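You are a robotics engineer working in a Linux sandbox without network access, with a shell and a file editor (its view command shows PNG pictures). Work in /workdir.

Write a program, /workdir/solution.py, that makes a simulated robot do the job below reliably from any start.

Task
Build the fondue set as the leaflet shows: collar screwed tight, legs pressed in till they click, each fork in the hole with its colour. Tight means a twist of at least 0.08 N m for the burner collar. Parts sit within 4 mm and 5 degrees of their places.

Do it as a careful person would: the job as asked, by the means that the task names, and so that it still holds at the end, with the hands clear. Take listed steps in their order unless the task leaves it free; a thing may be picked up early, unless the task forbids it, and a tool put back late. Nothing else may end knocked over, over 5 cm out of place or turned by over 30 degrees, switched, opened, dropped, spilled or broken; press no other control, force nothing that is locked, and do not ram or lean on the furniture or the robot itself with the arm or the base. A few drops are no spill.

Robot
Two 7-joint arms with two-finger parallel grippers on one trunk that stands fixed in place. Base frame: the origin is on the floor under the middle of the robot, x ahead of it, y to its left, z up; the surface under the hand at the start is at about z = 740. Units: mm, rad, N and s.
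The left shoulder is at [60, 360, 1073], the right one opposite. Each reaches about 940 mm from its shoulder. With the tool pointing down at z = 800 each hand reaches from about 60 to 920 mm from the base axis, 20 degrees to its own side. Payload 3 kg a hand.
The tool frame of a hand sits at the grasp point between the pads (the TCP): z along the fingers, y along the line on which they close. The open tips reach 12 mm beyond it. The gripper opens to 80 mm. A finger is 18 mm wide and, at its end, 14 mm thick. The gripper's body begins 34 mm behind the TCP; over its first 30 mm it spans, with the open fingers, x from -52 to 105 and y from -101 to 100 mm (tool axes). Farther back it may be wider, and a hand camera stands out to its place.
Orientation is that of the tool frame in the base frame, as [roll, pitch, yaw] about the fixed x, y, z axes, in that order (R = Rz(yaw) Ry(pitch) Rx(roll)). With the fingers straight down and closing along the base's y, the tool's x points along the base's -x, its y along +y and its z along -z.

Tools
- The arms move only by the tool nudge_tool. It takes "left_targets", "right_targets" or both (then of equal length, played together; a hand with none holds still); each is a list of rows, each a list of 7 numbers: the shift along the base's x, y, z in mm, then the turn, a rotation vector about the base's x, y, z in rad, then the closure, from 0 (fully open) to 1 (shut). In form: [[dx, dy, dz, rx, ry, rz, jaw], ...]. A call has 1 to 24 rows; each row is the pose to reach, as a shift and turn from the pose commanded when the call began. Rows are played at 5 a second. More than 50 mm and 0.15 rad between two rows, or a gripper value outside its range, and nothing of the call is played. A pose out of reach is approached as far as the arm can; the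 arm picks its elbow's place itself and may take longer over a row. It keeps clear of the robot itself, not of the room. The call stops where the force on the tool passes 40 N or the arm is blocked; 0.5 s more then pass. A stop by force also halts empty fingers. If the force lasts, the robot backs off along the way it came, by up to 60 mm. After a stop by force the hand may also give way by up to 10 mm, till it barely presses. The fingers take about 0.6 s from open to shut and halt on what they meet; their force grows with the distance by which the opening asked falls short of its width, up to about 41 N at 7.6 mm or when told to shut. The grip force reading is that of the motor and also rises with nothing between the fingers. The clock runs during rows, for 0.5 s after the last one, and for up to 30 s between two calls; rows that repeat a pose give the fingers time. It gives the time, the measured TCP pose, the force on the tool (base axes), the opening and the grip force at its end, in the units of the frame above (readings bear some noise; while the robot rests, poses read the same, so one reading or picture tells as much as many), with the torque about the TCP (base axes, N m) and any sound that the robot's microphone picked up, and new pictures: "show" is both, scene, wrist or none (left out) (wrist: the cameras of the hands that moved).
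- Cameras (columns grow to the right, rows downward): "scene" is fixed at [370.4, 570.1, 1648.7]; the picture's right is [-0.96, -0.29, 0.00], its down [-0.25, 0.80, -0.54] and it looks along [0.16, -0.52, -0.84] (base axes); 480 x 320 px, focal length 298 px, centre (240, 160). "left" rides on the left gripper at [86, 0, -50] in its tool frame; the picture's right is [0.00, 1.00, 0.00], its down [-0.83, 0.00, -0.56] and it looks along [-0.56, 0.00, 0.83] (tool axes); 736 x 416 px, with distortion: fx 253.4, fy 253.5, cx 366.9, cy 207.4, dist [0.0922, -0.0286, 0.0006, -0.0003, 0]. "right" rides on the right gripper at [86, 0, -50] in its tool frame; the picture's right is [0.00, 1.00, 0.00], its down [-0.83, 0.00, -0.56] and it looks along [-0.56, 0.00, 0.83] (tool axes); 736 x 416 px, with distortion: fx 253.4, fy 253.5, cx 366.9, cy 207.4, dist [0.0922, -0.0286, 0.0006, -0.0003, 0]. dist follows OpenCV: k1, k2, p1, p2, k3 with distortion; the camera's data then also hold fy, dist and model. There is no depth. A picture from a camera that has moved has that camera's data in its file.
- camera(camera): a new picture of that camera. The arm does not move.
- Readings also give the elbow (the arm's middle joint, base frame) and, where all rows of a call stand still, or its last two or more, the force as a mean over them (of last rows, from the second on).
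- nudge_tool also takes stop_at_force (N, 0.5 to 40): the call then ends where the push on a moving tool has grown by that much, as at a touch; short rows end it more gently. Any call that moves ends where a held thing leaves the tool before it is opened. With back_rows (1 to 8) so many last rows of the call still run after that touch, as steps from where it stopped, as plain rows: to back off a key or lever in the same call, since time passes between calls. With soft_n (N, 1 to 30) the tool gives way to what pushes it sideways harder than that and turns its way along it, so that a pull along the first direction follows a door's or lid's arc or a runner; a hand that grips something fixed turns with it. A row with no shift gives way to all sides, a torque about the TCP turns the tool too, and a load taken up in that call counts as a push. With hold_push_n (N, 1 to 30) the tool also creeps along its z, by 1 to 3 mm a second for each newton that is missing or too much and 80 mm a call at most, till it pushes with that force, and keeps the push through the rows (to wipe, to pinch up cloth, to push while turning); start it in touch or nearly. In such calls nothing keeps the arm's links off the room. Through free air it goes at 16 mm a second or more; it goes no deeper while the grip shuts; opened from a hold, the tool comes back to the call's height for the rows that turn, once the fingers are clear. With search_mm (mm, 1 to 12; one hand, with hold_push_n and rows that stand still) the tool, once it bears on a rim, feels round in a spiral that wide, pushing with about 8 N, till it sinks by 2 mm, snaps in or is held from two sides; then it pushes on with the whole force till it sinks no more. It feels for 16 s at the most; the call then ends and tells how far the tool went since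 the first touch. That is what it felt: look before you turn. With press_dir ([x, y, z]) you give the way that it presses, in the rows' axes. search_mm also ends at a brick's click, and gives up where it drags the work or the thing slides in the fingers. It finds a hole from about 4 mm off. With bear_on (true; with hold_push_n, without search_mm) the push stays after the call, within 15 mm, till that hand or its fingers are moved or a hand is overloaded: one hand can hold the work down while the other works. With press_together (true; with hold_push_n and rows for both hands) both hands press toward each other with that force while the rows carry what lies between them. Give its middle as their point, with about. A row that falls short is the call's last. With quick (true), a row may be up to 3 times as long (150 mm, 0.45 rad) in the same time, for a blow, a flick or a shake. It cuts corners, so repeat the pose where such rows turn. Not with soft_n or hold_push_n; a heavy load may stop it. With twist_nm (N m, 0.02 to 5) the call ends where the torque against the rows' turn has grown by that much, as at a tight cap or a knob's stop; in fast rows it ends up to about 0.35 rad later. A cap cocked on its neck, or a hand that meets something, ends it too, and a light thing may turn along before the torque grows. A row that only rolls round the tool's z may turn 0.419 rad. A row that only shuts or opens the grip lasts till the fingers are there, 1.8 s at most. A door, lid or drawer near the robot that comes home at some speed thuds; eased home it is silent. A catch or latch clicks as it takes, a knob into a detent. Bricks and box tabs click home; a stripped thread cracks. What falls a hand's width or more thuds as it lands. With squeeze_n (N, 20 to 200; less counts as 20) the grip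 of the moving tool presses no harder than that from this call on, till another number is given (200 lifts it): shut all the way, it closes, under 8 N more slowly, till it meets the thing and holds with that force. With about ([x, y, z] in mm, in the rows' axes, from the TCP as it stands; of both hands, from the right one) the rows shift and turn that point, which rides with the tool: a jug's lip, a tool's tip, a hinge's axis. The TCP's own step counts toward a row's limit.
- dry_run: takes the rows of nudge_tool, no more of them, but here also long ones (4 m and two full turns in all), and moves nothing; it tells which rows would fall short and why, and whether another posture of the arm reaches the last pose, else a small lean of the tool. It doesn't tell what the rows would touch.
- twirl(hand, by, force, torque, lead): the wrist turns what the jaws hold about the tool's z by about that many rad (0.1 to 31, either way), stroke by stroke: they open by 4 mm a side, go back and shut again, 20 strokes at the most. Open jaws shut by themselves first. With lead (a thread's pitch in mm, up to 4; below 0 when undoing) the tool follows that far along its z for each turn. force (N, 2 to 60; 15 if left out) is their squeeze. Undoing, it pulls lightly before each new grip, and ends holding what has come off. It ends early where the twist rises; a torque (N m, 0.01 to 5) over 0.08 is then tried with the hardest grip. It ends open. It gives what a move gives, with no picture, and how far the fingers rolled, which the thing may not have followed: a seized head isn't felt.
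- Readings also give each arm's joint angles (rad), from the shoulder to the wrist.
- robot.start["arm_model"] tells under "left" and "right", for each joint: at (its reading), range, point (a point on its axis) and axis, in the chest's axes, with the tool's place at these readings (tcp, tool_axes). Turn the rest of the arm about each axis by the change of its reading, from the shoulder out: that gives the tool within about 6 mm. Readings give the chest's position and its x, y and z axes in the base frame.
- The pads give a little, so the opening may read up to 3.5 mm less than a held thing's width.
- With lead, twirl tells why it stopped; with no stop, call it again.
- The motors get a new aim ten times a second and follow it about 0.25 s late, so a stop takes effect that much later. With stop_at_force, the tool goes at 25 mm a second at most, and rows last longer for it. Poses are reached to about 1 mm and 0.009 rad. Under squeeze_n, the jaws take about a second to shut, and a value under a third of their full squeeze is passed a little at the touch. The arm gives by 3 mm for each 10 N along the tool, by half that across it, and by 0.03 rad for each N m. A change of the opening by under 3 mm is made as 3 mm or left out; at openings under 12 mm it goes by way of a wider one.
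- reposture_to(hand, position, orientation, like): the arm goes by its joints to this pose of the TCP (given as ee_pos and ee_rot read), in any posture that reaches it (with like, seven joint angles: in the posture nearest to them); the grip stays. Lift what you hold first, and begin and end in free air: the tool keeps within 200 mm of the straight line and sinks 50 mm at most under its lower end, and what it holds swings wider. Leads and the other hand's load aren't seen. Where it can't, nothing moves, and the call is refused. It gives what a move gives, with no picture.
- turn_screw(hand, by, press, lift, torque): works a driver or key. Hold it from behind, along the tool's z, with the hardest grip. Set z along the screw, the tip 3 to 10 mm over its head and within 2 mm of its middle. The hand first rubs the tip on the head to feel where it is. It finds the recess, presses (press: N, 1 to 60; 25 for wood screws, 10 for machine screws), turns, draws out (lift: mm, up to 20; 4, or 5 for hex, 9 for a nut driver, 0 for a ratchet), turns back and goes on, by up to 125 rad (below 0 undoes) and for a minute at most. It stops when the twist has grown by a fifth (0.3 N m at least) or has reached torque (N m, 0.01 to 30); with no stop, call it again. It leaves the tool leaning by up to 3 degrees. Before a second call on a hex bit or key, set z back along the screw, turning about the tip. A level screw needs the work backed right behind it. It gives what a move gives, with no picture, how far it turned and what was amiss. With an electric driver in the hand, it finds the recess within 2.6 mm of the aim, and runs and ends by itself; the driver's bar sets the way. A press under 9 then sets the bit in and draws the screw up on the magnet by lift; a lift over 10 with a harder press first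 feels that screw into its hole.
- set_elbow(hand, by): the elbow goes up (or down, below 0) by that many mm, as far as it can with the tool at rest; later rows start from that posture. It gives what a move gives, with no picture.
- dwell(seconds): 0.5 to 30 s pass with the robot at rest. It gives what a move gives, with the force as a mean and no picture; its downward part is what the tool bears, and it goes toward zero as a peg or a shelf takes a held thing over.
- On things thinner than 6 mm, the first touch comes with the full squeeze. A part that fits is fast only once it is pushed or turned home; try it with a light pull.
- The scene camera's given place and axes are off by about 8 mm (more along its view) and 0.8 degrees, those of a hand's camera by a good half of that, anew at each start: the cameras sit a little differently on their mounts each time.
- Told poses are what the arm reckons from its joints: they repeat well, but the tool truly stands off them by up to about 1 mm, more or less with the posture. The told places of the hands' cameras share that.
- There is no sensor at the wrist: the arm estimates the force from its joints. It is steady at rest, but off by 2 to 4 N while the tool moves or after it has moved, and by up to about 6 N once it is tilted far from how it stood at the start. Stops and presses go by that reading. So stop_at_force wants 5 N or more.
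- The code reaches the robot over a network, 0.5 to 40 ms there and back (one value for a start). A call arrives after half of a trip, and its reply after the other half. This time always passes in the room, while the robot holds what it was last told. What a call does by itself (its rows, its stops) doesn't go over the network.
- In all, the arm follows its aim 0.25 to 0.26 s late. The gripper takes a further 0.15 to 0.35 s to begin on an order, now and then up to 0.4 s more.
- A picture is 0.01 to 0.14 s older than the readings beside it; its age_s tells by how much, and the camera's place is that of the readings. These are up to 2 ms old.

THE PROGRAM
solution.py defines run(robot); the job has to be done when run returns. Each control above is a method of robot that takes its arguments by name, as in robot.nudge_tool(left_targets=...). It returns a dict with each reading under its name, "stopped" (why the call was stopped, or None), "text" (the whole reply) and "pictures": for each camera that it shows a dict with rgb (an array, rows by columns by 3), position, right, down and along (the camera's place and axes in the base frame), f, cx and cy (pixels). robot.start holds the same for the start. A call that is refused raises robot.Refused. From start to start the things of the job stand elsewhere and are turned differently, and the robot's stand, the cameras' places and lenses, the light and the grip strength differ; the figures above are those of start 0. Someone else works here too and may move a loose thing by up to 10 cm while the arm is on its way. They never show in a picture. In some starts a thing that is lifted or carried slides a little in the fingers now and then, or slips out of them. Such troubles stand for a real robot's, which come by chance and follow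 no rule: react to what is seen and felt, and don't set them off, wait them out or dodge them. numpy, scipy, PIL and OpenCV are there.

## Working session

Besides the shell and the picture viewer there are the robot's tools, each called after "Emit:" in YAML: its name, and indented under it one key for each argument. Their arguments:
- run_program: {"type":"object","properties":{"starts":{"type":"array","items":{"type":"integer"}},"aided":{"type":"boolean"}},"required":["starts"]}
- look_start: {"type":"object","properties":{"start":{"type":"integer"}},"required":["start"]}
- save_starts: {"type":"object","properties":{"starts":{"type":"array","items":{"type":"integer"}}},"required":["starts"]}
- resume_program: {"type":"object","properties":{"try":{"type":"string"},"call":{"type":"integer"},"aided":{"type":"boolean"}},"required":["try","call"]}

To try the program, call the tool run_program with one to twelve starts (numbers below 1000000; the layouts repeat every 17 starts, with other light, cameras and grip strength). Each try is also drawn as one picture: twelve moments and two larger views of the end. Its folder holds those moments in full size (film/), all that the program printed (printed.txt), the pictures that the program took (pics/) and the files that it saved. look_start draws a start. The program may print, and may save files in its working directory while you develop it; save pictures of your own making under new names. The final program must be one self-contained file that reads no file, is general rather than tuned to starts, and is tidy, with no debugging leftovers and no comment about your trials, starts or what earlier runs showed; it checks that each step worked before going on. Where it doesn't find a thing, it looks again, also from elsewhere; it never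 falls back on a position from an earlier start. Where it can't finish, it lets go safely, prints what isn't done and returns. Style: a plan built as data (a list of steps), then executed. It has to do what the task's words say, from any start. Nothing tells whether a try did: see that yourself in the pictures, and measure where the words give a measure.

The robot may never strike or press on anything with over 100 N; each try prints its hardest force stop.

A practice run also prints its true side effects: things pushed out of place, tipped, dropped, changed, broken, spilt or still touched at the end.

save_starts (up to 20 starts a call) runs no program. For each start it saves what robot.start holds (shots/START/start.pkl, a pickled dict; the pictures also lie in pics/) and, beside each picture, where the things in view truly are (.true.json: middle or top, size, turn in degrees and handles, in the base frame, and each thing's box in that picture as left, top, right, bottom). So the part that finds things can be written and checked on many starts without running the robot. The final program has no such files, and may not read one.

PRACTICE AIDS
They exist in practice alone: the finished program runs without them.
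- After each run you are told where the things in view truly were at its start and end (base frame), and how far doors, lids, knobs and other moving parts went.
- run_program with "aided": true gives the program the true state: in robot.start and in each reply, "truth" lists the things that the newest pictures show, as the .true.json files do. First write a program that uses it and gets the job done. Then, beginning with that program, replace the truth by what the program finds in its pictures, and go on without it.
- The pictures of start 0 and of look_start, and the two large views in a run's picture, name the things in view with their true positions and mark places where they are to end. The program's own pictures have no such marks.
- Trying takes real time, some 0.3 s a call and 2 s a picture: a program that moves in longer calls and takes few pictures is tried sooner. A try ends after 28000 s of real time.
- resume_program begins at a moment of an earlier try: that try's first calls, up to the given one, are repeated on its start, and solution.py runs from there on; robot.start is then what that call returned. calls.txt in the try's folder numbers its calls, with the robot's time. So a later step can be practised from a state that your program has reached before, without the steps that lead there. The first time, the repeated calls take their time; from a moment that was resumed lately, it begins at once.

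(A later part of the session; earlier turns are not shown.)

```bash
cd /workdir && cat src/20_vision.py
```

```text
# -------------------------------------------------------------------------------------------- vision

# Each colour is a box in (brightness, redness, yellowness), all relative to the table's white.
COLOURS = {
    "black": ((0.0, -0.12, -0.15), (0.42, 0.16, 0.22)),
    "dim": ((0.0, -0.12, -0.15), (0.6, 0.16, 0.22)),
    "light": ((0.4, -1, -1), (9, 1, 1)),
    "table": ((0.55, -0.04, -0.04), (9, 0.04, 0.05)),
    "white": ((0.7, -0.04, -0.04), (9, 0.05, 0.08)),
    "beige": ((0.25, -0.03, 0.025), (1.1, 0.06, 0.16)),
    "wood": ((0.35, 0.06, 0.1), (1.3, 0.2, 0.28)),
    "red": ((0.15, 0.27, 0.0), (1.2, 1, 0.36)),
    "yellow": ((0.4, -0.02, 0.22), (1.3, 0.15, 0.6)),
    "green": ((0.15, -1, 0.0), (1.2, -0.06, 0.4)),
    "blue": ((0.15, -1, -1), (1.2, 0.0, -0.1)),
    "purple": ((0.15, 0.07, -1), (1.2, 0.3, -0.04)),
}
COLOUR_BLUR = np.array([0.12, 0.025, 0.025], np.float32)


def resemblance(shades, colour):
    low, high = np.array(COLOURS[colour], np.float32)
    outside = np.maximum(np.maximum(low - shades, shades - high), 0) / COLOUR_BLUR
    return np.exp(-(outside ** 2).sum(-1))


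class View:
    """A picture of a hand camera, with the pose of that hand."""

    def __init__(self, picture, tool, mount, hand, robot_skin):
        self.tool, self.mount, self.hand, self.robot_skin = tool, mount, hand, robot_skin
        self.focal = np.array([picture["f"], picture.get("fy", picture["f"])], np.float32)
        self.centre = np.array([picture["cx"], picture["cy"]], np.float32)
        self.lens = [float(k) for k in picture.get("dist", np.zeros(5))]
        self.image = cv2.GaussianBlur(np.asarray(picture["rgb"], np.float32), (0, 0), 0.7)
        self.size = np.array(self.image.shape[1::-1])
        self.veil = None

    @property
    def camera(self):
        return self.tool @ self.mount

    @cached_property
    def shades(self):
        bright = self.image.mean(-1)
        tint = np.ptp(self.image, axis=-1) / (bright + 1)
        pale = (bright >= np.percentile(bright, 40)) & (bright > 50)
        pale &= tint <= np.percentile(tint[pale], 25)
        red, green, blue = np.moveaxis(self.image / np.median(self.image[pale], 0), -1, 0)
        total = red + green + blue
        return np.stack([total / 3, (red - green) / (total + 0.1), ((red + green) / 2 - blue) / (total + 0.1)], -1)

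    @cached_property
    def slopes(self):
        """Per pixel: the edge's direction as a doubled angle, scaled by how clear it is, and the slope of brightness."""
        dx, dy = (cv2.Sobel(self.image, cv2.CV_32F, *order) for order in ((1, 0), (0, 1)))
        xx, yy, xy = (cv2.GaussianBlur((a * b).sum(-1), (0, 0), 0.9) for a, b in ((dx, dx), (dy, dy), (dx, dy)))
        power = xx + yy + max(8 * np.median(xx + yy), 1500)
        return np.stack([(xx - yy) / power, 2 * xy / power, dx.sum(-1), dy.sum(-1)], -1)

    def project(self, points):
        """Pixels and depths of points, and which of them lie in the picture."""
        camera = self.camera.astype(points.dtype)
        x, y, depth = np.moveaxis((points - spot(camera)) @ camera[:3, :3], -1, 0)
        x, y = np.clip(np.stack([x, y]) / np.maximum(depth, 1), -2, 2)
        k1, k2, p1, p2, k3 = self.lens
        r2 = x * x + y * y
        gain = 1 + r2 * (k1 + r2 * (k2 + r2 * k3))
        u = (x * gain + 2 * p1 * x * y + p2 * (r2 + 2 * x * x)) * self.focal[0] + self.centre[0]
        v = (y * gain + 2 * p2 * x * y + p1 * (r2 + 2 * y * y)) * self.focal[1] + self.centre[1]
        inside = (depth > 12) & (r2 < 3) & (u > 1) & (v > 1) & (u < self.size[0] - 2) & (v < self.size[1] - 2)
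        return np.stack([u, v], -1), depth, inside

    def sample(self, layer, pixels):
        u, v = (np.clip(pixels[..., k] + 0.5, 0, self.size[k] - 1).astype(np.int32) for k in (0, 1))
        return layer[v, u]

    def hide_behind(self, clutter):
        """From now on, ignore what the robot and these surface points hide."""
        pixels, depth, inside = self.project(np.r_[self.robot_skin, clutter].astype(np.float32))
        self.veil = np.full(self.image.shape[:2], 1e4, np.float32)
        bands = (12, 45, 70, 110, 180, 300, 2000)
        for near, far in zip(bands, bands[1:]):
            chosen = inside & (depth >= near) & (depth < far)
            layer = np.full_like(self.veil, 1e4)
            np.minimum.at(layer, tuple(np.rint(pixels[chosen, ::-1]).astype(int).T), depth[chosen])
            width = int(2.5 * self.focal[0] / max(near, 30)) * 2 + 1
            self.veil = np.minimum(self.veil, cv2.erode(layer, np.ones((width, width), np.uint8)))

    def sight(self, points):
        pixels, depth, inside = self.project(points)
        return pixels, inside & (depth < self.sample(self.veil, pixels) + 10)

    def trace(self, edges, poses):
        """Where edge points lie at these poses: in space, in the picture, their normals there, and if they show."""
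        points, tangents = apply(poses, edges[:, :3]), rotate(poses, edges[:, 3:6])
        to_eye = spot(self.camera).astype(points.dtype) - points
        across, limb = np.cross(tangents, to_eye), edges[:, 9:10]
        ratio = np.minimum(limb / (length(across)[..., None] + 1e-3), 1)
        across = unit(across)
        points = points + limb * (across * np.sqrt(1 - ratio ** 2) + np.cross(across, tangents) * ratio)
        pixels, seen = self.sight(points)
        along = unit(self.project(points + tangents)[0] - pixels)
        seen &= ((rotate(poses, edges[:, 6:9]) * to_eye).sum(-1) >= 0) & (ratio[..., 0] < 0.8)
        return points, pixels, np.stack([-along[..., 1], along[..., 0]], -1), seen

    def edge_support(self, edges, poses):
        """For each pose: how clearly the picture bears the visible edges out (0 to 1), and the share that is visible."""
        _, pixels, normals, seen = self.trace(edges, poses.astype(np.float32))
        cos2, sin2, dx, dy = np.moveaxis(self.sample(self.slopes, pixels), -1, 0)
        nx, ny = np.moveaxis(normals, -1, 0)
        support = np.maximum(cos2 * (nx * nx - ny * ny) + 2 * sin2 * nx * ny, 0) * (edges[:, 10] * (nx * dx + ny * dy) >= 0)
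        return (support * seen).sum(-1) / (seen.sum(-1) + 0.05 * len(edges)), seen.mean(-1)

    def colour_at(self, colour, points):
        """How well the colour at points agrees (0 to 1); what cannot be seen counts as fair."""
        pixels, seen = self.sight(points)
        return np.where(seen, resemblance(self.sample(self.shades, pixels), colour), 0.6)

    def find_edges(self, pixels, normals, tones, window):
        """Offsets along the normals to the edges that are really there, and how far each can be trusted."""
        steps = np.arange(-np.ceil(window) - 1.5, np.ceil(window) + 1.6, 0.5)
        probe = pixels[:, None] + steps[:, None] * normals[:, None]
        along = normals[:, None, ::-1] * (1, -1)
        profile = sum(cv2.remap(self.image, (probe + k * along).astype(np.float32), None, cv2.INTER_CUBIC) for k in (-1, 0, 1)) / 3
        rise = profile[:, 2:] - profile[:, :-2]
        strength = length(rise) * (tones[:, None] * rise.sum(-1) >= 0)
        before, here, after, steps = strength[:, :-2], strength[:, 1:-1], strength[:, 2:], steps[2:-2]
        peaks = np.where((here >= before) & (here > after), here, 0)
        best = np.arange(len(pixels)), np.argmax(np.sqrt(peaks) * np.exp(-0.5 * (steps / window) ** 2), 1)
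        fine = 0.25 * (before - after)[best] / np.minimum((before - 2 * here + after)[best], -1e-6)
        return steps[best[1]] + np.clip(fine, -0.5, 0.5), np.clip((peaks[best] - 2) / 10, 0, 1)


def twist(amounts):
    return shift(*np.moveaxis(amounts[..., :3], -1, 0)) @ turn(amounts[..., 3:])


@dataclass
class Guess:
    """A part's supposed pose, and how far it may be off along and about the axes of a frame."""
    kind: Kind
    pose: np.ndarray
    slack: tuple
    frame: np.ndarray = None
    change: np.ndarray = field(default_factory=lambda: np.zeros(6))

    def __post_init__(self):
        self.slack = np.array(self.slack, float)
        if self.frame is None:
            self.frame = shift(*apply(self.pose, [self.kind.middle])[0])

    def changed_by(self, change):
        return self.frame @ twist(change) @ inverse(self.frame) @ self.pose

    @property
    def best(self):
        return self.changed_by(self.change)


def resting(mm, rad):
    return mm, mm, 0.3, 0.003, 0.003, rad


def home_in(views, guess, rounds=4, count=400):
    """Tries poses all over the guess's slack, then ever closer around the best one."""
    noise = np.random.default_rng(0).standard_normal((rounds, count, 6))
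    noise[:, 0] = 0
    edges = guess.kind.edges[::1 + len(guess.kind.edges) // 160]
    for k in range(rounds):
        changes = guess.change + noise[k] * guess.slack * 0.45 ** k
        poses = guess.changed_by(changes)
        supports, shares = np.stack([view.edge_support(edges, poses) for view in views], 1)
        merit = (supports * shares).sum(0) / (shares.sum(0) + 0.05) - 0.004 * ((changes / guess.slack) ** 2).sum(1)
        guess.change = changes[np.argmax(merit)]


def adjust(views, guesses, mount_slack=(0.4, 0.4, 0.4, 0.001, 0.001, 0.001), windows=(2.5, 1.8, 1.3, 1.0)):
    """Least squares on the edges, for the guesses and the cameras' mounts together. Returns the fitted mounts."""
    mounts = {view.hand: view.mount for view in views}
    hands = list(mounts)
    state = np.array([guess.change for guess in guesses] + [np.zeros(6)] * len(hands))
    stiffness = np.concatenate([guess.slack for guess in guesses] + [mount_slack] * len(hands)) ** -2.0

    def effect(slopes, points, frame_):
        return np.c_[slopes @ frame_[:3, :3], np.cross(points - spot(frame_), slopes) @ frame_[:3, :3]]

    for window in np.repeat(windows, 2):
        normal, pull = np.diag(stiffness), -stiffness * state.ravel()
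        for view, (index, guess) in product(views, enumerate(guesses)):
            *traced, seen = view.trace(guess.kind.edges, guess.best)
            points, pixels, normals = (column[seen] for column in traced)
            if not seen.any():
                continue
            offsets, trust = view.find_edges(pixels, normals, guess.kind.edges[seen, 10], window)
            weights = trust / (1 + (offsets / (0.35 * window)) ** 2)
            slopes = ((view.project(points[:, None] + 0.1 * np.eye(3))[0] - pixels[:, None]) * normals[:, None]).sum(-1) / 0.1
            rows = np.zeros((len(points),) + state.shape)
            rows[:, index] = effect(slopes, points, guess.frame @ shift(*guess.change[:3]))
            rows[:, len(guesses) + hands.index(view.hand)] = -effect(slopes, points, view.camera)
            rows = rows.reshape(len(points), -1)
            normal += (rows.T * weights) @ rows
            pull += rows.T @ (weights * offsets)
        state = state + np.linalg.solve(normal, pull).reshape(state.shape)
        for guess, change in zip(guesses, state):
            guess.change = change
        for view in views:
            view.mount = mounts[view.hand] @ twist(state[len(guesses) + hands.index(view.hand)])
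    fitted = {view.hand: view.mount for view in views}
    for view in views:
        view.mount = mounts[view.hand]
    return fitted


def likeness(views, kind, poses, enough=0.55):
    """How well the views agree with the part at each pose (0 to 1); near and full views count most.

    It is marked down unless one view shows at least the share enough of its edges.
    """
    total = weight = seen = 0
    for view in views:
        support, share = view.edge_support(kind.edges, poses)
        colours = [view.colour_at(colour, apply(poses, points)).mean(-1) for colour, points in kind.swatches]
        worth = (share * 300 / length(spot(view.camera) - apply(poses, [kind.middle])[..., 0, :])) ** 2
        total = total + worth * support * (0.2 + 0.4 * np.mean(colours, 0) + 0.4 * np.min(colours, 0))
        weight, seen = weight + worth, np.maximum(seen, share)
    return total / (weight + 1e-9) * np.minimum(1, seen / enough)


def best_apart(kind, poses, merits, count):
    """Indices of the best poses, leaving out those that lie where a better one does."""
    corners = apply(poses, kind.middle + np.outer((-0.5, 0.5), Z if kind.folds == 0 else X) * kind.radius * (kind.folds < 2))
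    left, chosen = np.argsort(-merits), []
    while len(left) and len(chosen) < count:
        chosen.append(left[0])
        left = left[length(corners[left] - corners[left[0]]).max(-1) > 15]
    return chosen


def sweep(view, kind, rest, low, high, count):
    """The likeliest poses of a part that lies like rest within a rectangle, judged from one view."""
    marks = [(colour, point) for colour, points in kind.swatches for point in apply(rest, points)]
    anchor = spot(rest) if kind.hub else marks[0][1]
    gap = 2.5 if kind.hub else max(2.5, kind.radius / 60)
    grid = np.stack(np.meshgrid(*(np.arange(a, b, gap) for a, b in zip(low, high)), anchor[2]), -1).reshape(-1, 3)
    grid = grid[length(grid - spot(view.camera)) < 520].astype(np.float32)
    if kind.hub:
        hub, grid = np.concatenate(kind.outlines[:kind.hub], dtype=np.float32), grid[view.project(grid)[2]]
        for samples, keep in ((10, 3000), (100, 100)):
            support, share = view.edge_support(hub[::1 + len(hub) // samples], shift(*(grid - anchor).T) @ rest)
            grid = grid[np.argsort(-support * np.minimum(share, 0.6))[:keep]]
    else:
        grid = grid[view.colour_at(marks[0][0], grid) > 0.65]
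    swing = kind.swing / kind.folds if kind.folds else np.pi * (lean(rest) > 0.1)
    arm = length(apply(rest, kind.edges[:, :3])[:, :2] - anchor[:2]).max()
    turns = turn(Z, np.linspace(-swing, swing, int(swing * arm / gap) + 1, endpoint=False))
    places, yaws = np.divmod(np.arange(len(grid) * len(turns)), len(turns))
    flaws = np.zeros(len(places))
    for colour, point in marks:
        flaws += 1 - view.colour_at(colour, grid[places] + np.float32(rotate(turns, [point - anchor])[:, 0])[yaws])
        keep = flaws <= max(0.8, np.median(flaws)) if len(flaws) > 15000 else slice(None)
        places, yaws, flaws = places[keep], yaws[keep], flaws[keep]
    poses = shift(*grid[places].T) @ (turns @ shift(*-anchor) @ rest)[yaws]
    on_table = ((spot(poses)[:, :2] > low) & (spot(poses)[:, :2] < high)).all(1)
    poses, colours = poses[on_table], np.maximum(1 - 1.5 * flaws[on_table] / len(marks), 0)
    if not len(poses):
        return []
    for samples, keep in ((20, 600), (160, 200)):
        support, share = view.edge_support(kind.edges[::1 + len(kind.edges) // samples], poses)
        merits = support * np.minimum(share / 0.4, 1) * colours
        order = np.argsort(-merits)[:keep]
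        poses, colours, merits = poses[order], colours[order], merits[order]
    return [poses[k] for k in best_apart(kind, poses, merits, count)]


def search(views, kind, rest, low, high, count):
    """Up to count (likeness, pose) pairs for a part within a rectangle, the best first."""
    poses = np.array([pose for view in views for pose in sweep(view, kind, rest, low, high, count + 1)])
    found = []
    for k in best_apart(kind, poses, likeness(views, kind, poses), count + 3) if len(poses) else ():
        guess = Guess(kind, poses[k], resting(3, 3 / kind.radius))
        near = [view for view in views if view.edge_support(kind.edges, poses[k])[1] > 0.15]
        if near:
            home_in(near, guess, 2, 150)
            adjust(near, [guess], windows=(2, 1.2))
            found.append(guess.best)
    if not found:
        return []
    merits = likeness(views, kind, np.array(found))
    return [(merits[k], found[k]) for k in best_apart(kind, np.array(found), merits, count)]


def table_outline(views, height):
    """The low and high corner of the table's top, from where its colour shows."""
    xs, ys = np.arange(100.0, 1300, 5), np.arange(-1100.0, 1100, 5)
    grid = np.stack(np.meshgrid(xs, ys, height, indexing="ij"), -1)[:, :, 0]
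    votes = np.zeros(grid.shape[:2])
    for view in views:
        pixels, seen = view.sight(grid)
        pale = resemblance(view.sample(view.shades, pixels), "table")
        votes += seen * (pale - 0.4) / length(grid - spot(view.camera)) ** 3
    top = cv2.morphologyEx((votes > 0).astype(np.uint8), cv2.MORPH_OPEN, np.ones((7, 7), np.uint8))
    _, labels, stats, _ = cv2.connectedComponentsWithStats(top)
    top = labels == 1 + np.argmax(stats[1:, cv2.CC_STAT_AREA])
    columns = top[:, top.any(0)]
    front, back = np.percentile(columns.argmax(0), 25), np.percentile(len(xs) - 1 - columns[::-1].argmax(0), 40)
    return np.array([xs[int(front)], ys[top.any(0)][0]]), np.array([xs[int(back)], ys[top.any(0)][-1]])


def calibrate(views, board_poses):
    """Fits the board and the cameras' mounts to all views, from each first guess. Returns (likeness, board, mounts)."""
    results, nominal = [], [view.mount for view in views]
    for pose in board_poses:
        guess = Guess(BOARD, pose, (20, 20, 10, 0.001, 0.001, 0.1))
        mounts = adjust(views, [guess], (8, 8, 15, 0.02, 0.02, 0.02), (14, 12, 10, 8, 6, 4, 3, 2, 1.5, 1))
        for view in views:
            view.mount = mounts[view.hand]
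        results.append((likeness(views, BOARD, guess.best), guess.best, mounts))
        for view, mount in zip(views, nominal):
            view.mount = mount
    return max(results, key=lambda result: result[0])
```

```bash
cd /workdir && cat src/30_arm.py; cat dev/build.sh; cat dev/lib.py; cat dev/e5.py
```

```text
# ---------------------------------------------------------------------------------------------- arms

FULL_OPENING = 80.0
FINGER = np.concatenate([box_skin((-10, 0, -6), (10, 13, 12), 4), box_skin((-10, 3, -20), (10, 20, -6), 6),
                         box_skin((-11, 9, -34), (11, 25, -20), 6)])
PALM = np.concatenate([
    box_skin((-21, -101, -107), (21, 101, -34), 7), box_skin((-22, -95, -140), (22, 95, -107), 12),
    box_skin((-52, -16, -80), (-21, 16, -36), 6), box_skin((73, -15, -78), (107, 15, -48), 6),
    np.concatenate([box_skin((x, -5, -112 + x / 2), (x + 10, 5, -96 + x / 2)) for x in range(21, 72, 10)])])
LINK_RADII = np.array([48, 50, 55, 55, 62, 70, 70, 65, 65, 65, 65, 65], float)
BALL = unit(box_skin((-1, -1, -1), (1, 1, 1), 0.25))


def hand_skin(opening):
    finger = FINGER + (0, opening / 2, 0)
    return np.r_[finger, finger * (1, -1, 1), PALM]


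class Arm:
    """One arm: its readings, its kinematics and the calls that move it."""

    def __init__(self, robot, name, readings):
        self.robot, self.name, self.readings = robot, name, readings
        model = robot.start["arm_model"][name]
        chest = shift(*robot.start["chest position"])
        chest[:3, :3] = np.transpose(robot.start["chest axes"])
        self.points, self.axes = apply(chest, model["point"]), unit(rotate(chest, model["axis"]))
        self.zero, (self.low, self.high) = np.array(model["at"], float), np.transpose(model["range"])
        self.tool_at_zero = chest @ shift(*model["tcp"])
        self.tool_at_zero[:3, :3] = Rotation.from_matrix(chest[:3, :3] @ np.transpose(model["tool_axes"])).as_matrix()
        self.shoulder = self.points[0]
        self.side = np.sign(self.shoulder[1])
        picture = robot.start["pictures"][name]
        camera = shift(*picture["position"])
        camera[:3, :3] = Rotation.from_matrix(np.transpose([picture[key] for key in ("right", "down", "along")])).as_matrix()
        self.mount = inverse(self.pose) @ camera
        self.jaw = 0.0
        self.held = self.grip = None        # the thing in the hand, and the tool's pose in that thing's frame

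    def reading(self, key):
        return np.array(self.readings[f"{self.name}_{key}"], float)

    @property
    def pose(self):
        pose = shift(*self.reading("ee_pos"))
        pose[:3, :3] = Rotation.from_euler("xyz", self.reading("ee_rot")).as_matrix()
        return pose

    @property
    def joints(self):
        return self.reading("joint angles")

    @property
    def opening(self):
        return float(self.reading("opening"))

    def chain(self, joints):
        """For a stack of postures: a point on each joint's axis, the axes, and the tool's pose."""
        motion, points, axes = np.eye(4), [], []
        for point, axis, angles in zip(self.points, self.axes, (joints - self.zero).T):
            motion = motion @ shift(*point) @ turn(axis, angles) @ shift(*-point)
            points.append(apply(motion, [point])[:, 0])
            axes.append(rotate(motion, [axis])[:, 0])
        return np.stack(points, 1), np.stack(axes, 1), motion @ self.tool_at_zero

    def links(self, joints):
        """Centres of the balls (LINK_RADII) that stand for the arm behind the gripper."""
        points, _, tool = self.chain(joints)
        wrist, elbow = points[:, 5], points[:, 3]
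        balls = [spot(tool) - back * tool[:, :3, 2] for back in (155, 190, 225)]
        balls += [(balls[1] + wrist) / 2] + [wrist + share * (elbow - wrist) for share in (0, 0.2, 0.4, 0.6, 0.8, 1)]
        return np.stack(balls + [elbow + share * (self.shoulder - elbow) for share in (0.3, 0.6)], 1)

    def skin(self):
        balls = self.links(self.joints[None])[0, :, None] + LINK_RADII[:, None, None] * BALL
        return np.r_[apply(self.pose, hand_skin(self.opening)), balls.reshape(-1, 3)]

    def track(self, poses, joints, rounds=10):
        """Postures near the given ones for a stack of tool poses, and their leeway to the joints' limits (< 0: out of reach)."""
        low, high = np.maximum(self.low, [-9, -9, -9, 0.5, -9, -9, -9]), self.high
        for k in range(rounds):
            points, axes, tool = self.chain(joints)
            miss = np.c_[(spot(poses) - spot(tool)) / 300, turn_between(tool, poses)][..., None]
            jacobian = np.concatenate([np.cross(axes, spot(tool)[:, None] - points) / 300, axes], -1).swapaxes(1, 2)
            ease = 0.5 * (np.exp((low - joints) / 0.3) - np.exp((joints - high) / 0.3)) - joints * (0, 0, 0.25, 0, 0.02, 0, 0)
            ease = (np.clip(ease, -0.3, 0.3) * (k < rounds - 4))[..., None]
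            gram = jacobian @ jacobian.swapaxes(1, 2) + 1e-3 * np.eye(6)
            step = (ease + jacobian.swapaxes(1, 2) @ np.linalg.solve(gram, miss - jacobian @ ease))[..., 0]
            joints = np.clip(joints + step / np.maximum(1, length(step) / 0.6)[:, None], low - 0.3, high + 0.3)
        return joints, np.where(length(miss[..., 0]) < 0.01, np.minimum(joints - low, high - joints).min(1), -1)

    def solve(self, poses):
        """The easiest posture for each of a stack of tool poses, and its leeway."""
        away = spot(poses) - 150 * poses[:, :3, 2] - self.shoulder
        best, leeway = np.zeros((len(poses), 7)), np.full(len(poses), -2.0)
        for roll in (0.0, 1.5, -1.5):
            todo = np.flatnonzero((leeway < 0.3) & (length(away) < 800) & ((roll == 0) | (poses[:, 2, 2] > -0.9)))
            if not len(todo):
                continue
            joints = np.tile([0.0, 0.2, 0.0, 1.9, roll, 0.9, (self.low[6] + self.high[6]) / 2], (len(todo), 1))
            joints[:, 0] = np.arctan2(away[todo, 1], away[todo, 0]) * self.axes[0, 2]
            joints[:, 6] += heading(inverse(self.chain(joints)[2]) @ poses[todo]) * np.sign(self.axes[6] @ self.tool_at_zero[:3, 2])
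            joints, found = self.track(poses[todo], joints, 20)
            better = found > leeway[todo] + 0.1
            best[todo[better]], leeway[todo[better]] = joints[better], found[better]
        return best, leeway

    def rows(self, poses, jaw=None):
        start = self.pose
        closure = np.full(len(poses), self.jaw if jaw is None else jaw)
        return np.c_[spot(poses) - spot(start), turn_between(start, poses), closure].tolist()

    def call(self, control, **arguments):
        reply = getattr(self.robot, control)(**arguments)
        self.readings.update(reply)
        if self.held:
            self.held.pose = self.pose @ inverse(self.grip)
        return reply

    def play(self, poses, **options):
        """Moves through the poses, one row each; returns the reply of the last call made."""
        for some in np.array_split(poses, -(-len(poses) // 21)):
            reply = self.call("nudge_tool", **{f"{self.name}_targets": self.rows(some)}, **options)
            if reply["stopped"]:
                break
        return reply

    def follow(self, poses):
        """Moves through free air and makes sure that the hand has arrived."""
        reply = self.play(np.r_[poses, poses[-1:]])
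        if reply["stopped"]:
            raise Trouble(f"the {self.name} arm was stopped: {reply['stopped']}")
        if length(spot(self.pose) - spot(poses[-1])) > 6 or length(turn_between(self.pose, poses[-1])) > 0.05:
            raise Trouble(f"the {self.name} arm fell short")

    def move(self, goal, pace=25.0):
        self.follow(glide(self.pose, goal, pace))

    def feel(self, goal, force):
        """Moves slowly toward the goal; tells whether something was met."""
        return bool(self.play(glide(self.pose, goal, 4.0, eased=False), stop_at_force=force)["stopped"])

    def set_opening(self, opening):
        self.jaw = float(np.clip(1 - opening / FULL_OPENING, 0, 1))
        return self.call("nudge_tool", **{f"{self.name}_targets": [[0, 0, 0, 0, 0, 0, self.jaw]] * 3})


def paced(distance, angle, pace, eased=True):
    """Shares of a way, one for each row, such that no row is longer than pace."""
    count = int(np.ceil(max(distance / pace, angle / (0.0025 * max(pace, 20))) * (1.5 if eased else 1))) or 1
    shares = np.arange(1, count + 1) / count
    return shares ** 2 * (3 - 2 * shares) if eased else shares


def glide(start, goal, pace, eased=True):
    """Rows along the straight line between two poses."""
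    offset, rotation = spot(goal) - spot(start), turn_between(start, goal)
    shares = paced(length(offset), length(rotation), pace, eased)
    return shift(*(spot(start) + shares[:, None] * offset).T) @ turn(rotation, shares) @ shift(*-spot(start)) @ start
#!/bin/bash
# usage: build.sh [extra dev files...]
cd /workdir; cat src/*.py "$@" > solution.py; python3 -m py_compile solution.py && wc -l solution.py
import sys, glob, pickle, time, os
for _f in sorted(glob.glob('/workdir/src/*.py')):
    exec(compile(open(_f).read(), _f, 'exec'), globals())
np.set_printoptions(precision=2, suppress=True, linewidth=200)
def save(n, im): cv2.imwrite(f'/workdir/tmp/{n}.png', np.ascontiguousarray(im[..., ::-1]))
NOM = np.array([[0, -.8274, -.5616, 86], [1, 0, 0, 0], [0, -.5616, .8274, -50], [0, 0, 0, 1.]])
def P4(p, R):
    M = np.eye(4); M[:3, :3] = R; M[:3, 3] = p; return M
def fingers0(op):
    f = np.r_[box_skin((-10, 0, -6), (10, 14, 12)), box_skin((-10, 4, -20), (10, 20, -6)), box_skin((-10, 6, -36), (10, 26, -20))] + (0, op / 2, 0)
    return np.r_[f, f * (1, -1, 1), box_skin((-22, -101, -60), (22, 101, -34))]
CALS = pickle.load(open('/workdir/dev/cals.pkl', 'rb'))
def dataset(s, cal=True):
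    D, T, A = pickle.load(open(glob.glob(f'/workdir/runs/00[67]_start{s}/data.pkl')[0], 'rb'))
    out = []
    for tag, h, P, pose, op in D:
        e = CALS[s][4:10] if h == 'left' else CALS[s][10:16]
        tool = P4(*pose)
        v = View(P, tool, NOM @ twist(np.r_[e[:3], e[3:] / 100]) if cal else NOM, h, apply(tool, fingers0(op))); v.tag = tag
        v.hide_behind(np.zeros((0, 3))); out.append(v)
    return out, T
def truth_pose(t, table=740):
    n = t['name']; c = np.array(t['centre'], float); yaw = np.radians(t['yaw']); base = shift(c[0], c[1], table)
    if n == 'fondue board': return BOARD, base @ turn(Z, yaw + np.pi / 2) @ shift(z=BOARD_TOP)
    if n == 'burner bowl': return BURNER, base @ turn(Z, yaw + np.pi / 2) @ shift(29.3)
    if n == 'cheese pot': return POT, base @ turn(Z, yaw - np.pi / 2) @ shift(-39.5)
    if n == 'fork rail': return RAIL, base @ turn(Z, yaw + np.pi / 2)
    if n == 'stand leg': return LEG, base @ shift(z=7)
    if 'dipping' in n: return FORKS[n.split()[0]], base @ turn(Z, yaw + np.pi / 2) @ shift(107.5, 0, 20) @ LYING
    k = {'fuel cup': CUP, 'snuffer': SNUFFER, 'pot ring': RING, 'pickle bowl': BOWL, 'burner collar': COLLAR}[n]
    return k, base @ turn(Z, yaw)
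def overlay(view, items, size=300, pad=12, full=False):
    pts = []
    for kind, pose in items:
        _, u, _, seen = view.trace(kind.edges, pose); pts.append(u[seen])
    u = np.concatenate(pts) if pts else np.zeros((0, 2))
    if full or not len(u): lo = np.zeros(2, int); hi = view.size
    else: lo = np.maximum(u.min(0) - pad, 0).astype(int); hi = np.minimum(u.max(0) + pad, view.size).astype(int)
    k = size / max(hi - lo)
    im = np.clip(cv2.resize(view.image[lo[1]:hi[1], lo[0]:hi[0]], None, fx=k, fy=k, interpolation=cv2.INTER_CUBIC), 0, 255).astype(np.uint8)
    for q in (u - lo + .5) * k - .5: cv2.circle(im, tuple(int(v) for v in q * 16), 12, (0, 255, 0), -1, cv2.LINE_AA, 4)
    if full: return np.ascontiguousarray(im[::-1, ::-1])
    o = np.zeros((size, size, 3), np.uint8); o[:im.shape[0], :im.shape[1]] = im[:size, :size]; return np.ascontiguousarray(o[::-1, ::-1])
def montage(name, ims, cols):
    ims = list(ims)
    while len(ims) % cols: ims.append(ims[0] * 0)
    save(name, np.vstack([np.hstack(ims[i:i + cols]) for i in range(0, len(ims), cols)]))
import pickle, time
np.set_printoptions(precision=2, suppress=True, linewidth=200)
def run(robot):
    rd=dict(robot.start); L,R=Arm(robot,'left',rd),Arm(robot,'right',rd)
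    def go(a,P,name):
        q,l=a.solve(P[None]); q0=a.joints
        sh=paced(length(spot(P)-spot(a.pose)),np.abs(q[0]-q0).max()*1.3,40)
        qs=q0+sh[:,None]*(q[0]-q0); path=a.chain(qs)[2]; path[:,:3,3]=spot(a.pose)+sh[:,None]*(spot(P)-spot(a.pose))
        qq,ll=a.track(path,qs); t0=rd['t']
        try: r=a.play(np.r_[path,path[-1:]])
        except robot.Refused as e: print('refused',e); return
        print(name,'want',q[0],l,'pathleeway %.2f'%ll.min(),'rows',len(sh),'t %.1f'%(rd['t']-t0),'\n     got',a.joints,'err',spot(a.pose)-spot(P),turn_between(a.pose,P)*100,r['stopped'],'REACH' if 'reach' in r['text'] else '')
    R.move(shift(380,-480,1080)@DOWN)
    go(L,shift(480,320,960)@DOWN,'down')
    go(L,shift(480,320,960)@DOWN@turn(Z,np.pi),'flip')
    go(L,shift(600,130,1060)@turn(Z,-.6)@turn(Y,-np.pi/2)@DOWN,'horiz cam down')
    go(L,shift(600,130,1020)@turn(Z,-.6)@turn(Y,-np.pi/2)@DOWN,'  lower')
    go(L,shift(480,320,960)@DOWN,'down')
    go(L,shift(600,130,1060)@turn(Z,-.6)@turn(Y,-np.pi/2)@DOWN@turn(Z,np.pi),'horiz cam up')
    go(L,shift(600,130,1060)@turn(Z,0)@turn(Y,-np.pi/2)@DOWN@turn(Z,np.pi),'horiz cam up az0')
    go(L,shift(480,320,960)@DOWN,'down')
    go(L,shift(480,320,960)@turn(Y,-.35)@DOWN@turn(Z,np.pi),'flip20')
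    go(L,shift(600,130,1060)@turn(Z,-.5)@turn(Y,-1.22)@DOWN,'70 cam down')
    go(L,shift(480,320,960)@DOWN,'down')
    for like in ([0.2,0.1,0.0,2.3,0,0.9,0.2],[0.9,0.3,-0.8,2.3,0.3,0.9,0.2]):
        P=shift(480,320,1000)@DOWN; t0=rd['t']
        r=L.call('reposture_to',hand='left',position=spot(P).tolist(),orientation=Rotation.from_matrix(P[:3,:3]).as_euler('xyz').tolist(),like=like); print('repost',L.joints,rd['t']-t0)
        L.move(shift(520,320,1000)@DOWN); print('  then',L.joints); L.move(shift(420,320,1000)@DOWN); print('  then',L.joints)
    go(L,shift(560,90,1000)@turn(Z,-1.57)@DOWN,'show')
    cam=shift(560,-130,1060)@turn(Z,1.57)@turn(Y,-.97)@DOWN@shift(*-spot(R.mount)); go(R,cam,'look')
    robot.camera(camera='right')
    print(r['text'])
```

View /workdir/start0/pics/000_scene.png

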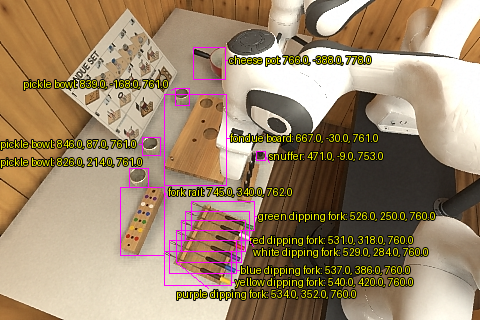

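```bash
cd /workdir && ls runs/008_start0 runs/004_start0 runs/004_start0/pics runs/005_start0/pics tmp | head -150; cat runs/008_start0/printed.txt | tail -30; cat dev/t5.py dev/t10.py; cat shots/0/pics/000_scene.true.json | head -c 3000
```

```text
runs/004_start0:
boardC_0.pkl
boardC_t.pkl
boardL_0.pkl
boardL_s.pkl
boardL_t.pkl
boardR_0.pkl
boardR_t.pkl
bowl_0.pkl
bowl_s.pkl
bowl_t.pkl
calls.txt
collar_0.pkl
collar_s.pkl
collar_t.pkl
cup_0.pkl
cup_s.pkl
cup_t.pkl
film
film.png
forks_0.pkl
forks_s.pkl
forks_t.pkl
legs_0.pkl
legs_s.pkl
legs_t.pkl
lf0.pkl
lf1.pkl
lf2.pkl
lf3.pkl
lf4.pkl
lf5.pkl
lf6.pkl
lf7.pkl
lf8.pkl
pb_0.pkl
pb_s.pkl
pb_t.pkl
pics
pot_0.pkl
pot_s.pkl
pot_t.pkl
printed.txt
rail_0.pkl
rail_s.pkl
rail_t.pkl
ring_0.pkl
ring_s.pkl
ring_t.pkl
snuf_0.pkl
snuf_s.pkl
snuf_t.pkl
solution.py

runs/004_start0/pics:
000_left.json
000_left.png
000_right.json
000_right.png
000_scene.json
000_scene.png
006_right.json
006_right.png
009_right.json
009_right.png
012_right.json
012_right.png
016_right.json
016_right.png
019_right.json
019_right.png
022_right.json
022_right.png
030_right.json
030_right.png
033_right.json
033_right.png
037_right.json
037_right.png
042_right.json
042_right.png
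046_right.json
046_right.png
049_right.json
049_right.png
055_right.json
055_right.png
059_right.json
059_right.png
062_right.json
062_right.png
068_right.json
068_right.png
071_right.json
071_right.png
075_right.json
075_right.png
081_right.json
081_right.png
084_right.json
084_right.png
087_right.json
087_right.png
093_right.json
093_right.png
097_right.json
097_right.png
100_right.json
100_right.png
106_right.json
106_right.png
109_right.json
109_right.png
113_right.json
113_right.png
118_right.json
118_right.png
122_right.json
122_right.png
128_right.json
128_right.png
131_right.json
131_right.png
137_left.json
137_left.png
140_left.json
140_left.png
144_left.json
144_left.png
151_left.json
151_left.png
154_left.json
154_left.png
157_left.json
157_left.png
163_left.json
163_left.png
166_left.json
166_left.png
170_left.json
170_left.png
175_left.json
175_left.png
179_left.json
179_left.png
182_left.json
182_left.png
188_left.json
188_left.png
191_left.json
     got [ 1.59 -1.35 -1.35  2.5  -1.26  1.52  0.96] err [-0.5  0.6 -0.4] [-0.66  0.3  -0.06] None 
repost [ 0.14 -0.28 -0.05  2.58 -0.02  0.84  0.11] 3.0999999999999943
  then [ 0.14 -0.16 -0.06  2.45 -0.01  0.85  0.09]
  then [ 0.14 -0.48 -0.03  2.75 -0.02  0.88  0.13]
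repost [ 0.39 -0.29 -0.3   2.57 -0.12  0.85  0.18] 1.200000000000017
  then [ 0.4  -0.17 -0.31  2.45 -0.07  0.85  0.13]
  then [ 0.35 -0.49 -0.25  2.75 -0.15  0.88  0.23]
show want [ 0.49  0.14  0.    2.09 -0.    0.92 -1.08] [0.95] pathleeway 0.29 rows 26 t 6.5 
     got [ 0.65  0.14 -0.15  2.09  0.03  0.92 -1.09] err [ 0.2  0.3 -0.8] [-0.2  -0.16  0.06] None 
look want [ 0.36  0.    0.02  2.15  1.2   0.97 -1.92] [0.88] pathleeway 0.37 rows 34 t 8.0 
     got [ 0.88  0.01 -0.5   2.15  1.19  0.97 -1.92] err [ 0.06  0.15 -0.53] [ 0.3  -0.43 -0.38] None 
t: 150.9
left_ee_pos: [479.9, 319.7, 1000.3]
left_ee_rot: [3.138, 0.002, -3.142]
left_ft_force: [-0.2, 1.8, 0.7]
left_moment: [-0.25, 0.06, 0.02]
left_opening: 79.9
left_gripper_force: 0.1
left_joint angles: [0.393, -0.295, -0.297, 2.574, -0.117, 0.852, 0.185]
left_elbow: [54.1, 388.1, 1398.0]
right_ee_pos: [379.9, -479.5, 1080.1]
right_ee_rot: [-3.142, 0.0, -3.141]
right_ft_force: [-1.1, -1.6, -0.1]
right_moment: [0.01, -0.15, 0.05]
right_opening: 79.9
right_gripper_force: 0.1
right_joint angles: [-0.084, -0.684, -0.248, 2.663, -0.171, 1.154, -0.208]
right_elbow: [-79.0, -368.9, 1368.0]
chest position: [0.0, -0.1, 1073.1]
chest axes: [[1.0, -0.0001, 0.0], [0.0001, 1.0, -0.0001], [0.0, 0.0001, 1.0]]
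from lib import *
for s in map(int,sys.argv[1:]):
    V,T=dataset(s); W=[v for v in V if v.tag in('survey','cal')]; TP=[truth_pose(t) for t in T]
    lo,hi=table_outline(W,740); out=f'{s}'; cloud=[np.zeros((0,3))]; t0=time.time(); ims=[]
    for k,n in [(BOARD,1),(POT,1),(RING,1),(RAIL,1),(BOWL,3),(LEAFLET,1),(LEG_BLOCK,1)]+[(f,1) for f in FORKS.values()]+[(CUP,1),(BURNER,1),(COLLAR,1),(SNUFFER,1)]:
        t=time.time()
        F=search(W[:8],k,shift(z=740)@k.rests[0],lo+10,hi-10,n+1)
        tp=[q for m,q in TP if m is k]
        err=[min([length(apply(q,[k.middle])[0]-apply(p,[k.middle])[0]) for q in tp]) if tp else -1 for _,p in F]
        bad=len(tp)>=n and max(err[:n])>4
        out+=f'  {k.name[:3]}'+(' BAD' if bad else '')+' '+' '.join(('|' if i==n else '')+f'{100*m:.0f}'+(f'({e:.0f})' if i==n and m>.45 else '') for i,((m,p),e) in enumerate(zip(F,err)))
        if k is LEG:
            c=np.array([spot(p)[:2] for m,p in F[:4]]); c=c[np.argsort(c[:,1])]; out+=f' {length(np.diff(c,axis=0)).round()}'
        cloud+=[apply(p,k.skin) for m,p in F[:n]]
        if k is LEG_BLOCK: cloud+=[apply(F[0][1]@h,LEG.skin) for h in BLOCK_HOLES]; out+=str([round(min(length(spot(F[0][1]@h)-spot(q)) for h in BLOCK_HOLES)) for m,q in TP if m is LEG])
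        for v in W[:8]: v.hide_behind(np.concatenate(cloud))
    print(out,f'{time.time()-t0:.0f}s',flush=True)
from lib import *
for s in map(int,sys.argv[1:]):
    V,T=dataset(s,False); W=V[:8]; C=[v for v in V if v.tag=='cal']; B=[truth_pose(t) for t in T if t['name']=='fondue board'][0][1]
    t=time.time(); lo,hi=table_outline(W,740)
    F=search(W,BOARD,shift(z=740+BOARD_TOP),lo,hi,2)
    m,p,M=calibrate(C,[F[0][1],F[0][1]@turn(Z,np.pi)])
    e=[(spot(inverse(NOM@twist(np.r_[c[:3],c[3:]/100]))@M[h])) for h,c in(('left',CALS[s][4:10]),('right',CALS[s][10:16]))]
    print(s,[(round(float(a),2),(spot(q)-spot(B))[:2].round().tolist(),round(heading(q)-heading(B),2).item()) for a,q in F],round(m,2),spot(p)-spot(B),*e,f'{time.time()-t:.0f}s',flush=True)
{"time_s": 0.0, "things": [{"name": "fondue board", "centre": [667.0, -30.0, 761.0], "size": [350.0, 210.0, 42.0], "yaw": -89.0, "tilt": 0, "foot_top_z": [740.0, 782.0], "box": [164, 94, 226, 185]}, {"name": "burner bowl", "centre": [495.0, -261.0, 753.0], "size": [53.0, 112.0, 27.0], "yaw": -99.0, "tilt": 0, "foot_top_z": [740.0, 767.0]}, {"name": "fuel cup", "centre": [461.0, -187.0, 756.0], "size": [44.0, 44.0, 33.0], "yaw": -175.0, "tilt": 0, "foot_top_z": [740.0, 773.0]}, {"name": "snuffer", "centre": [471.0, -9.0, 753.0], "size": [35.0, 35.0, 26.0], "yaw": -75.0, "tilt": 0, "foot_top_z": [740.0, 766.0], "box": [256, 151, 265, 160]}, {"name": "pot ring", "centre": [518.0, -458.0, 748.0], "size": [152.0, 152.0, 17.0], "yaw": -22.0, "tilt": 0, "foot_top_z": [740.0, 757.0]}, {"name": "cheese pot", "centre": [766.0, -388.0, 778.0], "size": [144.0, 223.0, 76.0], "yaw": 90.0, "tilt": 0, "foot_top_z": [740.0, 816.0], "box": [193, 47, 225, 79]}, {"name": "fork rail", "centre": [745.0, 340.0, 762.0], "size": [44.0, 200.0, 45.0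], "yaw": -177.0, "tilt": 0, "foot_top_z": [740.0, 785.0], "box": [120, 187, 164, 255]}, {"name": "red dipping fork", "centre": [531.0, 318.0, 760.0], "size": [13.0, 13.0, 215.0], "yaw": -95.0, "tilt": 90, "foot_top_z": [752.0, 768.0], "box": [181, 220, 245, 251]}, {"name": "yellow dipping fork", "centre": [540.0, 420.0, 760.0], "size": [13.0, 13.0, 215.0], "yaw": -95.0, "tilt": 90, "foot_top_z": [752.0, 768.0], "box": [164, 251, 231, 285]}, {"name": "green dipping fork", "centre": [526.0, 250.0, 760.0], "size": [13.0, 13.0, 215.0], "yaw": -95.0, "tilt": 90, "foot_top_z": [752.0, 768.0], "box": [191, 201, 254, 230]}, {"name": "blue dipping fork", "centre": [537.0, 386.0, 760.0], "size": [13.0, 13.0, 215.0], "yaw": -95.0, "tilt": 90, "foot_top_z": [752.0, 768.0], "box": [169, 240, 236, 273]}, {"name": "white dipping fork", "centre": [529.0, 284.0, 760.0], "size": [13.0, 13.0, 215.0], "yaw": -95.0, "tilt": 90, "foot_top_z": [752.0, 768.0], "box": [185, 211, 249, 240]}, {"name": "purple dipping fork", "centre": [534.0, 352.0, 760.0], "size": [13.0, 13.0, 215.0], "yaw": -95.0, "tilt": 90, "foot_top_z": [752.0, 768.0], "box": [176, 230, 241, 262]}, {"name": "pickle bowl", "centre": [826.0, 214.0, 761.0], "size": [56.0, 53.0, 42.0], "yaw": -136.0, "tilt": 0, "foot_top_z": [740.0, 782.0], "box": [129, 168, 148, 187]}, {"name": "pickle bowl", "centre": [846.0, 87.0, 761.0], "size": [56.0, 53.0, 42.0], "yaw": 131.0, "tilt": 0, "foot_top_z": [740.0, 782.0], "box": [142, 137, 160, 155]}, {"name": "pickle bowl", "centre": [839.0, -168.0, 761.0], "size": [56.0, 53.0, 42.0], "yaw": -43.0, "tilt": 0, "foot_top_z": [740.0, 782.0], "box": [175, 88, 189, 105]}]}
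```

```bash
cd /workdir && ls -lat tmp | head -50; ls runs/005_start0; cat dev/cam0.py; cat dev/e4.py
```

```text
total 172420
-rw-r--r--  1 agent agent      1107 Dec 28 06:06 o1
-rw-r--r--  1 agent agent       981 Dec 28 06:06 o2
-rw-r--r--  1 agent agent    425370 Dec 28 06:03 a.png
drwxr-xr-x 10 agent agent      4096 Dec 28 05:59 ..
drwxr-xr-x  2 agent agent      4096 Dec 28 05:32 .
-rw-r--r--  1 agent agent   1267157 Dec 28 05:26 b.png
-rw-r--r--  1 agent agent 159121754 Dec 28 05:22 fing.pkl
-rw-r--r--  1 agent agent   3179599 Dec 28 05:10 s4.png
-rw-r--r--  1 agent agent   2723594 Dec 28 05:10 s3.png
-rw-r--r--  1 agent agent   2358396 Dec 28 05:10 s2.png
-rw-r--r--  1 agent agent   2516956 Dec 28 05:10 s1.png
-rw-r--r--  1 agent agent   2611250 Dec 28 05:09 leaf.png
-rw-r--r--  1 agent agent   1163121 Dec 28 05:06 l1.png
-rw-r--r--  1 agent agent   1153338 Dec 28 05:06 l0.png
-rw-r--r--  1 agent agent       469 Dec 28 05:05 mont.py
cal_left0.pkl
cal_left0_L.pkl
cal_left1.pkl
cal_left1_L.pkl
cal_left2.pkl
cal_left2_L.pkl
cal_left3.pkl
cal_left3_L.pkl
cal_left4.pkl
cal_left4_L.pkl
cal_left5.pkl
cal_left5_L.pkl
cal_right0.pkl
cal_right0_L.pkl
cal_right1.pkl
cal_right1_L.pkl
cal_right2.pkl
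cal_right2_L.pkl
cal_right3.pkl
cal_right3_L.pkl
cal_right4.pkl
cal_right4_L.pkl
cal_right5.pkl
cal_right5_L.pkl
calls.txt
film
film.png
g0.pkl
g0_L.pkl
g1.pkl
g1_L.pkl
g2.pkl
g2_L.pkl
g3.pkl
g3_L.pkl
g4.pkl
g4_L.pkl
g4own.pkl
g5.pkl
g5_L.pkl
legs_0.pkl
legs_0_L.pkl
legs_s.pkl
legs_s_L.pkl
legs_t.pkl
legs_t_L.pkl
pics
printed.txt
solution.py
import numpy as np, cv2, pickle, glob
class Cam:
    def __init__(s,P):
        s.rgb=P['rgb']; s.c=np.array(P['position'],float)
        M=np.array([P['right'],P['down'],P['along']],float); u,_,v=np.linalg.svd(M); s.R=u@v
        s.K=np.array([[P['f'],0,P['cx']],[0,P.get('fy',P['f']),P['cy']],[0,0,1.]]); s.d=np.array(P.get('dist',np.zeros(5)),float)
    def proj(s,X):
        X=np.asarray(X,float); q=(X-s.c)@s.R.T; x=q[...,0]/q[...,2]; y=q[...,1]/q[...,2]
        k1,k2,p1,p2,k3=s.d; r2=x*x+y*y; g=1+k1*r2+k2*r2*r2+k3*r2**3
        xd=x*g+2*p1*x*y+p2*(r2+2*x*x); yd=y*g+p1*(r2+2*y*y)+2*p2*x*y
        return np.stack([s.K[0,0]*xd+s.K[0,2],s.K[1,1]*yd+s.K[1,2]],-1)
    def ray(s,uv):
        uv=np.asarray(uv,float); n=cv2.undistortPointsIter(uv.reshape(-1,1,2),s.K,s.d,None,None,(3,50,1e-9)).reshape(-1,2)
        return (np.c_[n,np.ones(len(n))]@s.R).reshape(*uv.shape[:-1],3)
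    def hit(s,uv,z):
        d=s.ray(uv); return s.c+d*((z-s.c[2])/d[...,2:3])
    def plane(s,o,ex,ey,w,h,res):
        u,v=np.meshgrid((np.arange(int(w/res))+.5)*res-w/2,(np.arange(int(h/res))+.5)*res-h/2)
        X=np.asarray(o,float)+u[...,None]*np.asarray(ex,float)+v[...,None]*np.asarray(ey,float); m=s.proj(X).astype(np.float32)
        return cv2.remap(s.rgb,m[...,0],m[...,1],cv2.INTER_CUBIC)
def load(run,n):
    d=pickle.load(open(glob.glob(f'/workdir/runs/{run}*/{n}.pkl')[0],'rb')); c=Cam(d[0]); c.truth=d[1]; c.pose=d[2]; return c
def save(n,im): cv2.imwrite(f'/workdir/tmp/{n}.png',im[...,::-1])
def both(b,L,Rr):
    rows={h:b.rows(h,*t,0.0) for h,t in (('left',L),('right',Rr))}
    n=max(map(len,rows.values()))+2
    for h in rows: rows[h]=[[float(x) for x in r] for r in rows[h]+[rows[h][-1]]*(n-len(rows[h]))]
    r=b.r.nudge_tool(left_targets=rows['left'],right_targets=rows['right'],show='wrist'); b.last=r; b.cmd={'left':L,'right':Rr}
    return r
def cp(c,tilt,yaw=0):
    R=Rz(yaw)@Ry(tilt)@DOWN; return np.array(c,float)-R@CAM,R
def run(robot):
    b=Bot(robot); D=[]; T={}
    def keep(tag,h,r):
        D.append((tag,h,r['pictures'][h],b.pose(h),b.last[h+'_opening']))
        for t in r.get('truth',[]): T[(t['name'],tuple(t['centre']))]=t
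    for x,z,tilt,yl,yr in [(430,1050,.25,400,-200),(600,1060,-.05,400,-200),(600,1060,-.05,90,-540),(430,1050,.25,90,-540)]:
        r=both(b,cp([x,yl,z],tilt),cp([x,yr,z],tilt))
        for h in('left','right'): keep('survey',h,r)
    B=np.array([t for t in T.values() if t['name']=='fondue board'][0]['centre'])
    def look(h,tag,tgt,dist,tilt=0.,yaw=0.):
        R=Rz(yaw)@Ry(tilt)@DOWN; c=np.array(tgt,float)-dist*(R@ALONG)
        b.campose(h,c,R); keep(tag,h,b.move(h,show='wrist'))
    for h in ['left','right']:
        s=1 if h=='left' else -1
        az=np.arctan2(B[1]-s*360,B[0]-60)
        for yaw,tilt,d in [(0,-0.35,280),(-s*1.2,0.0,250),(0,0.3,250),(s*1.2,0.,250)]:
            look(h,'cal',B+[-20,s*40,0],d,tilt,az+yaw)
        if h=='right':
            look(h,'leaf',[B[0]+290,B[1]-120,820],260,-0.45)
        b.move(h,[450,s*450,1050],DOWN)
    pickle.dump((D,list(T.values()),robot.start['arm_model']),open('data.pkl','wb'))
```

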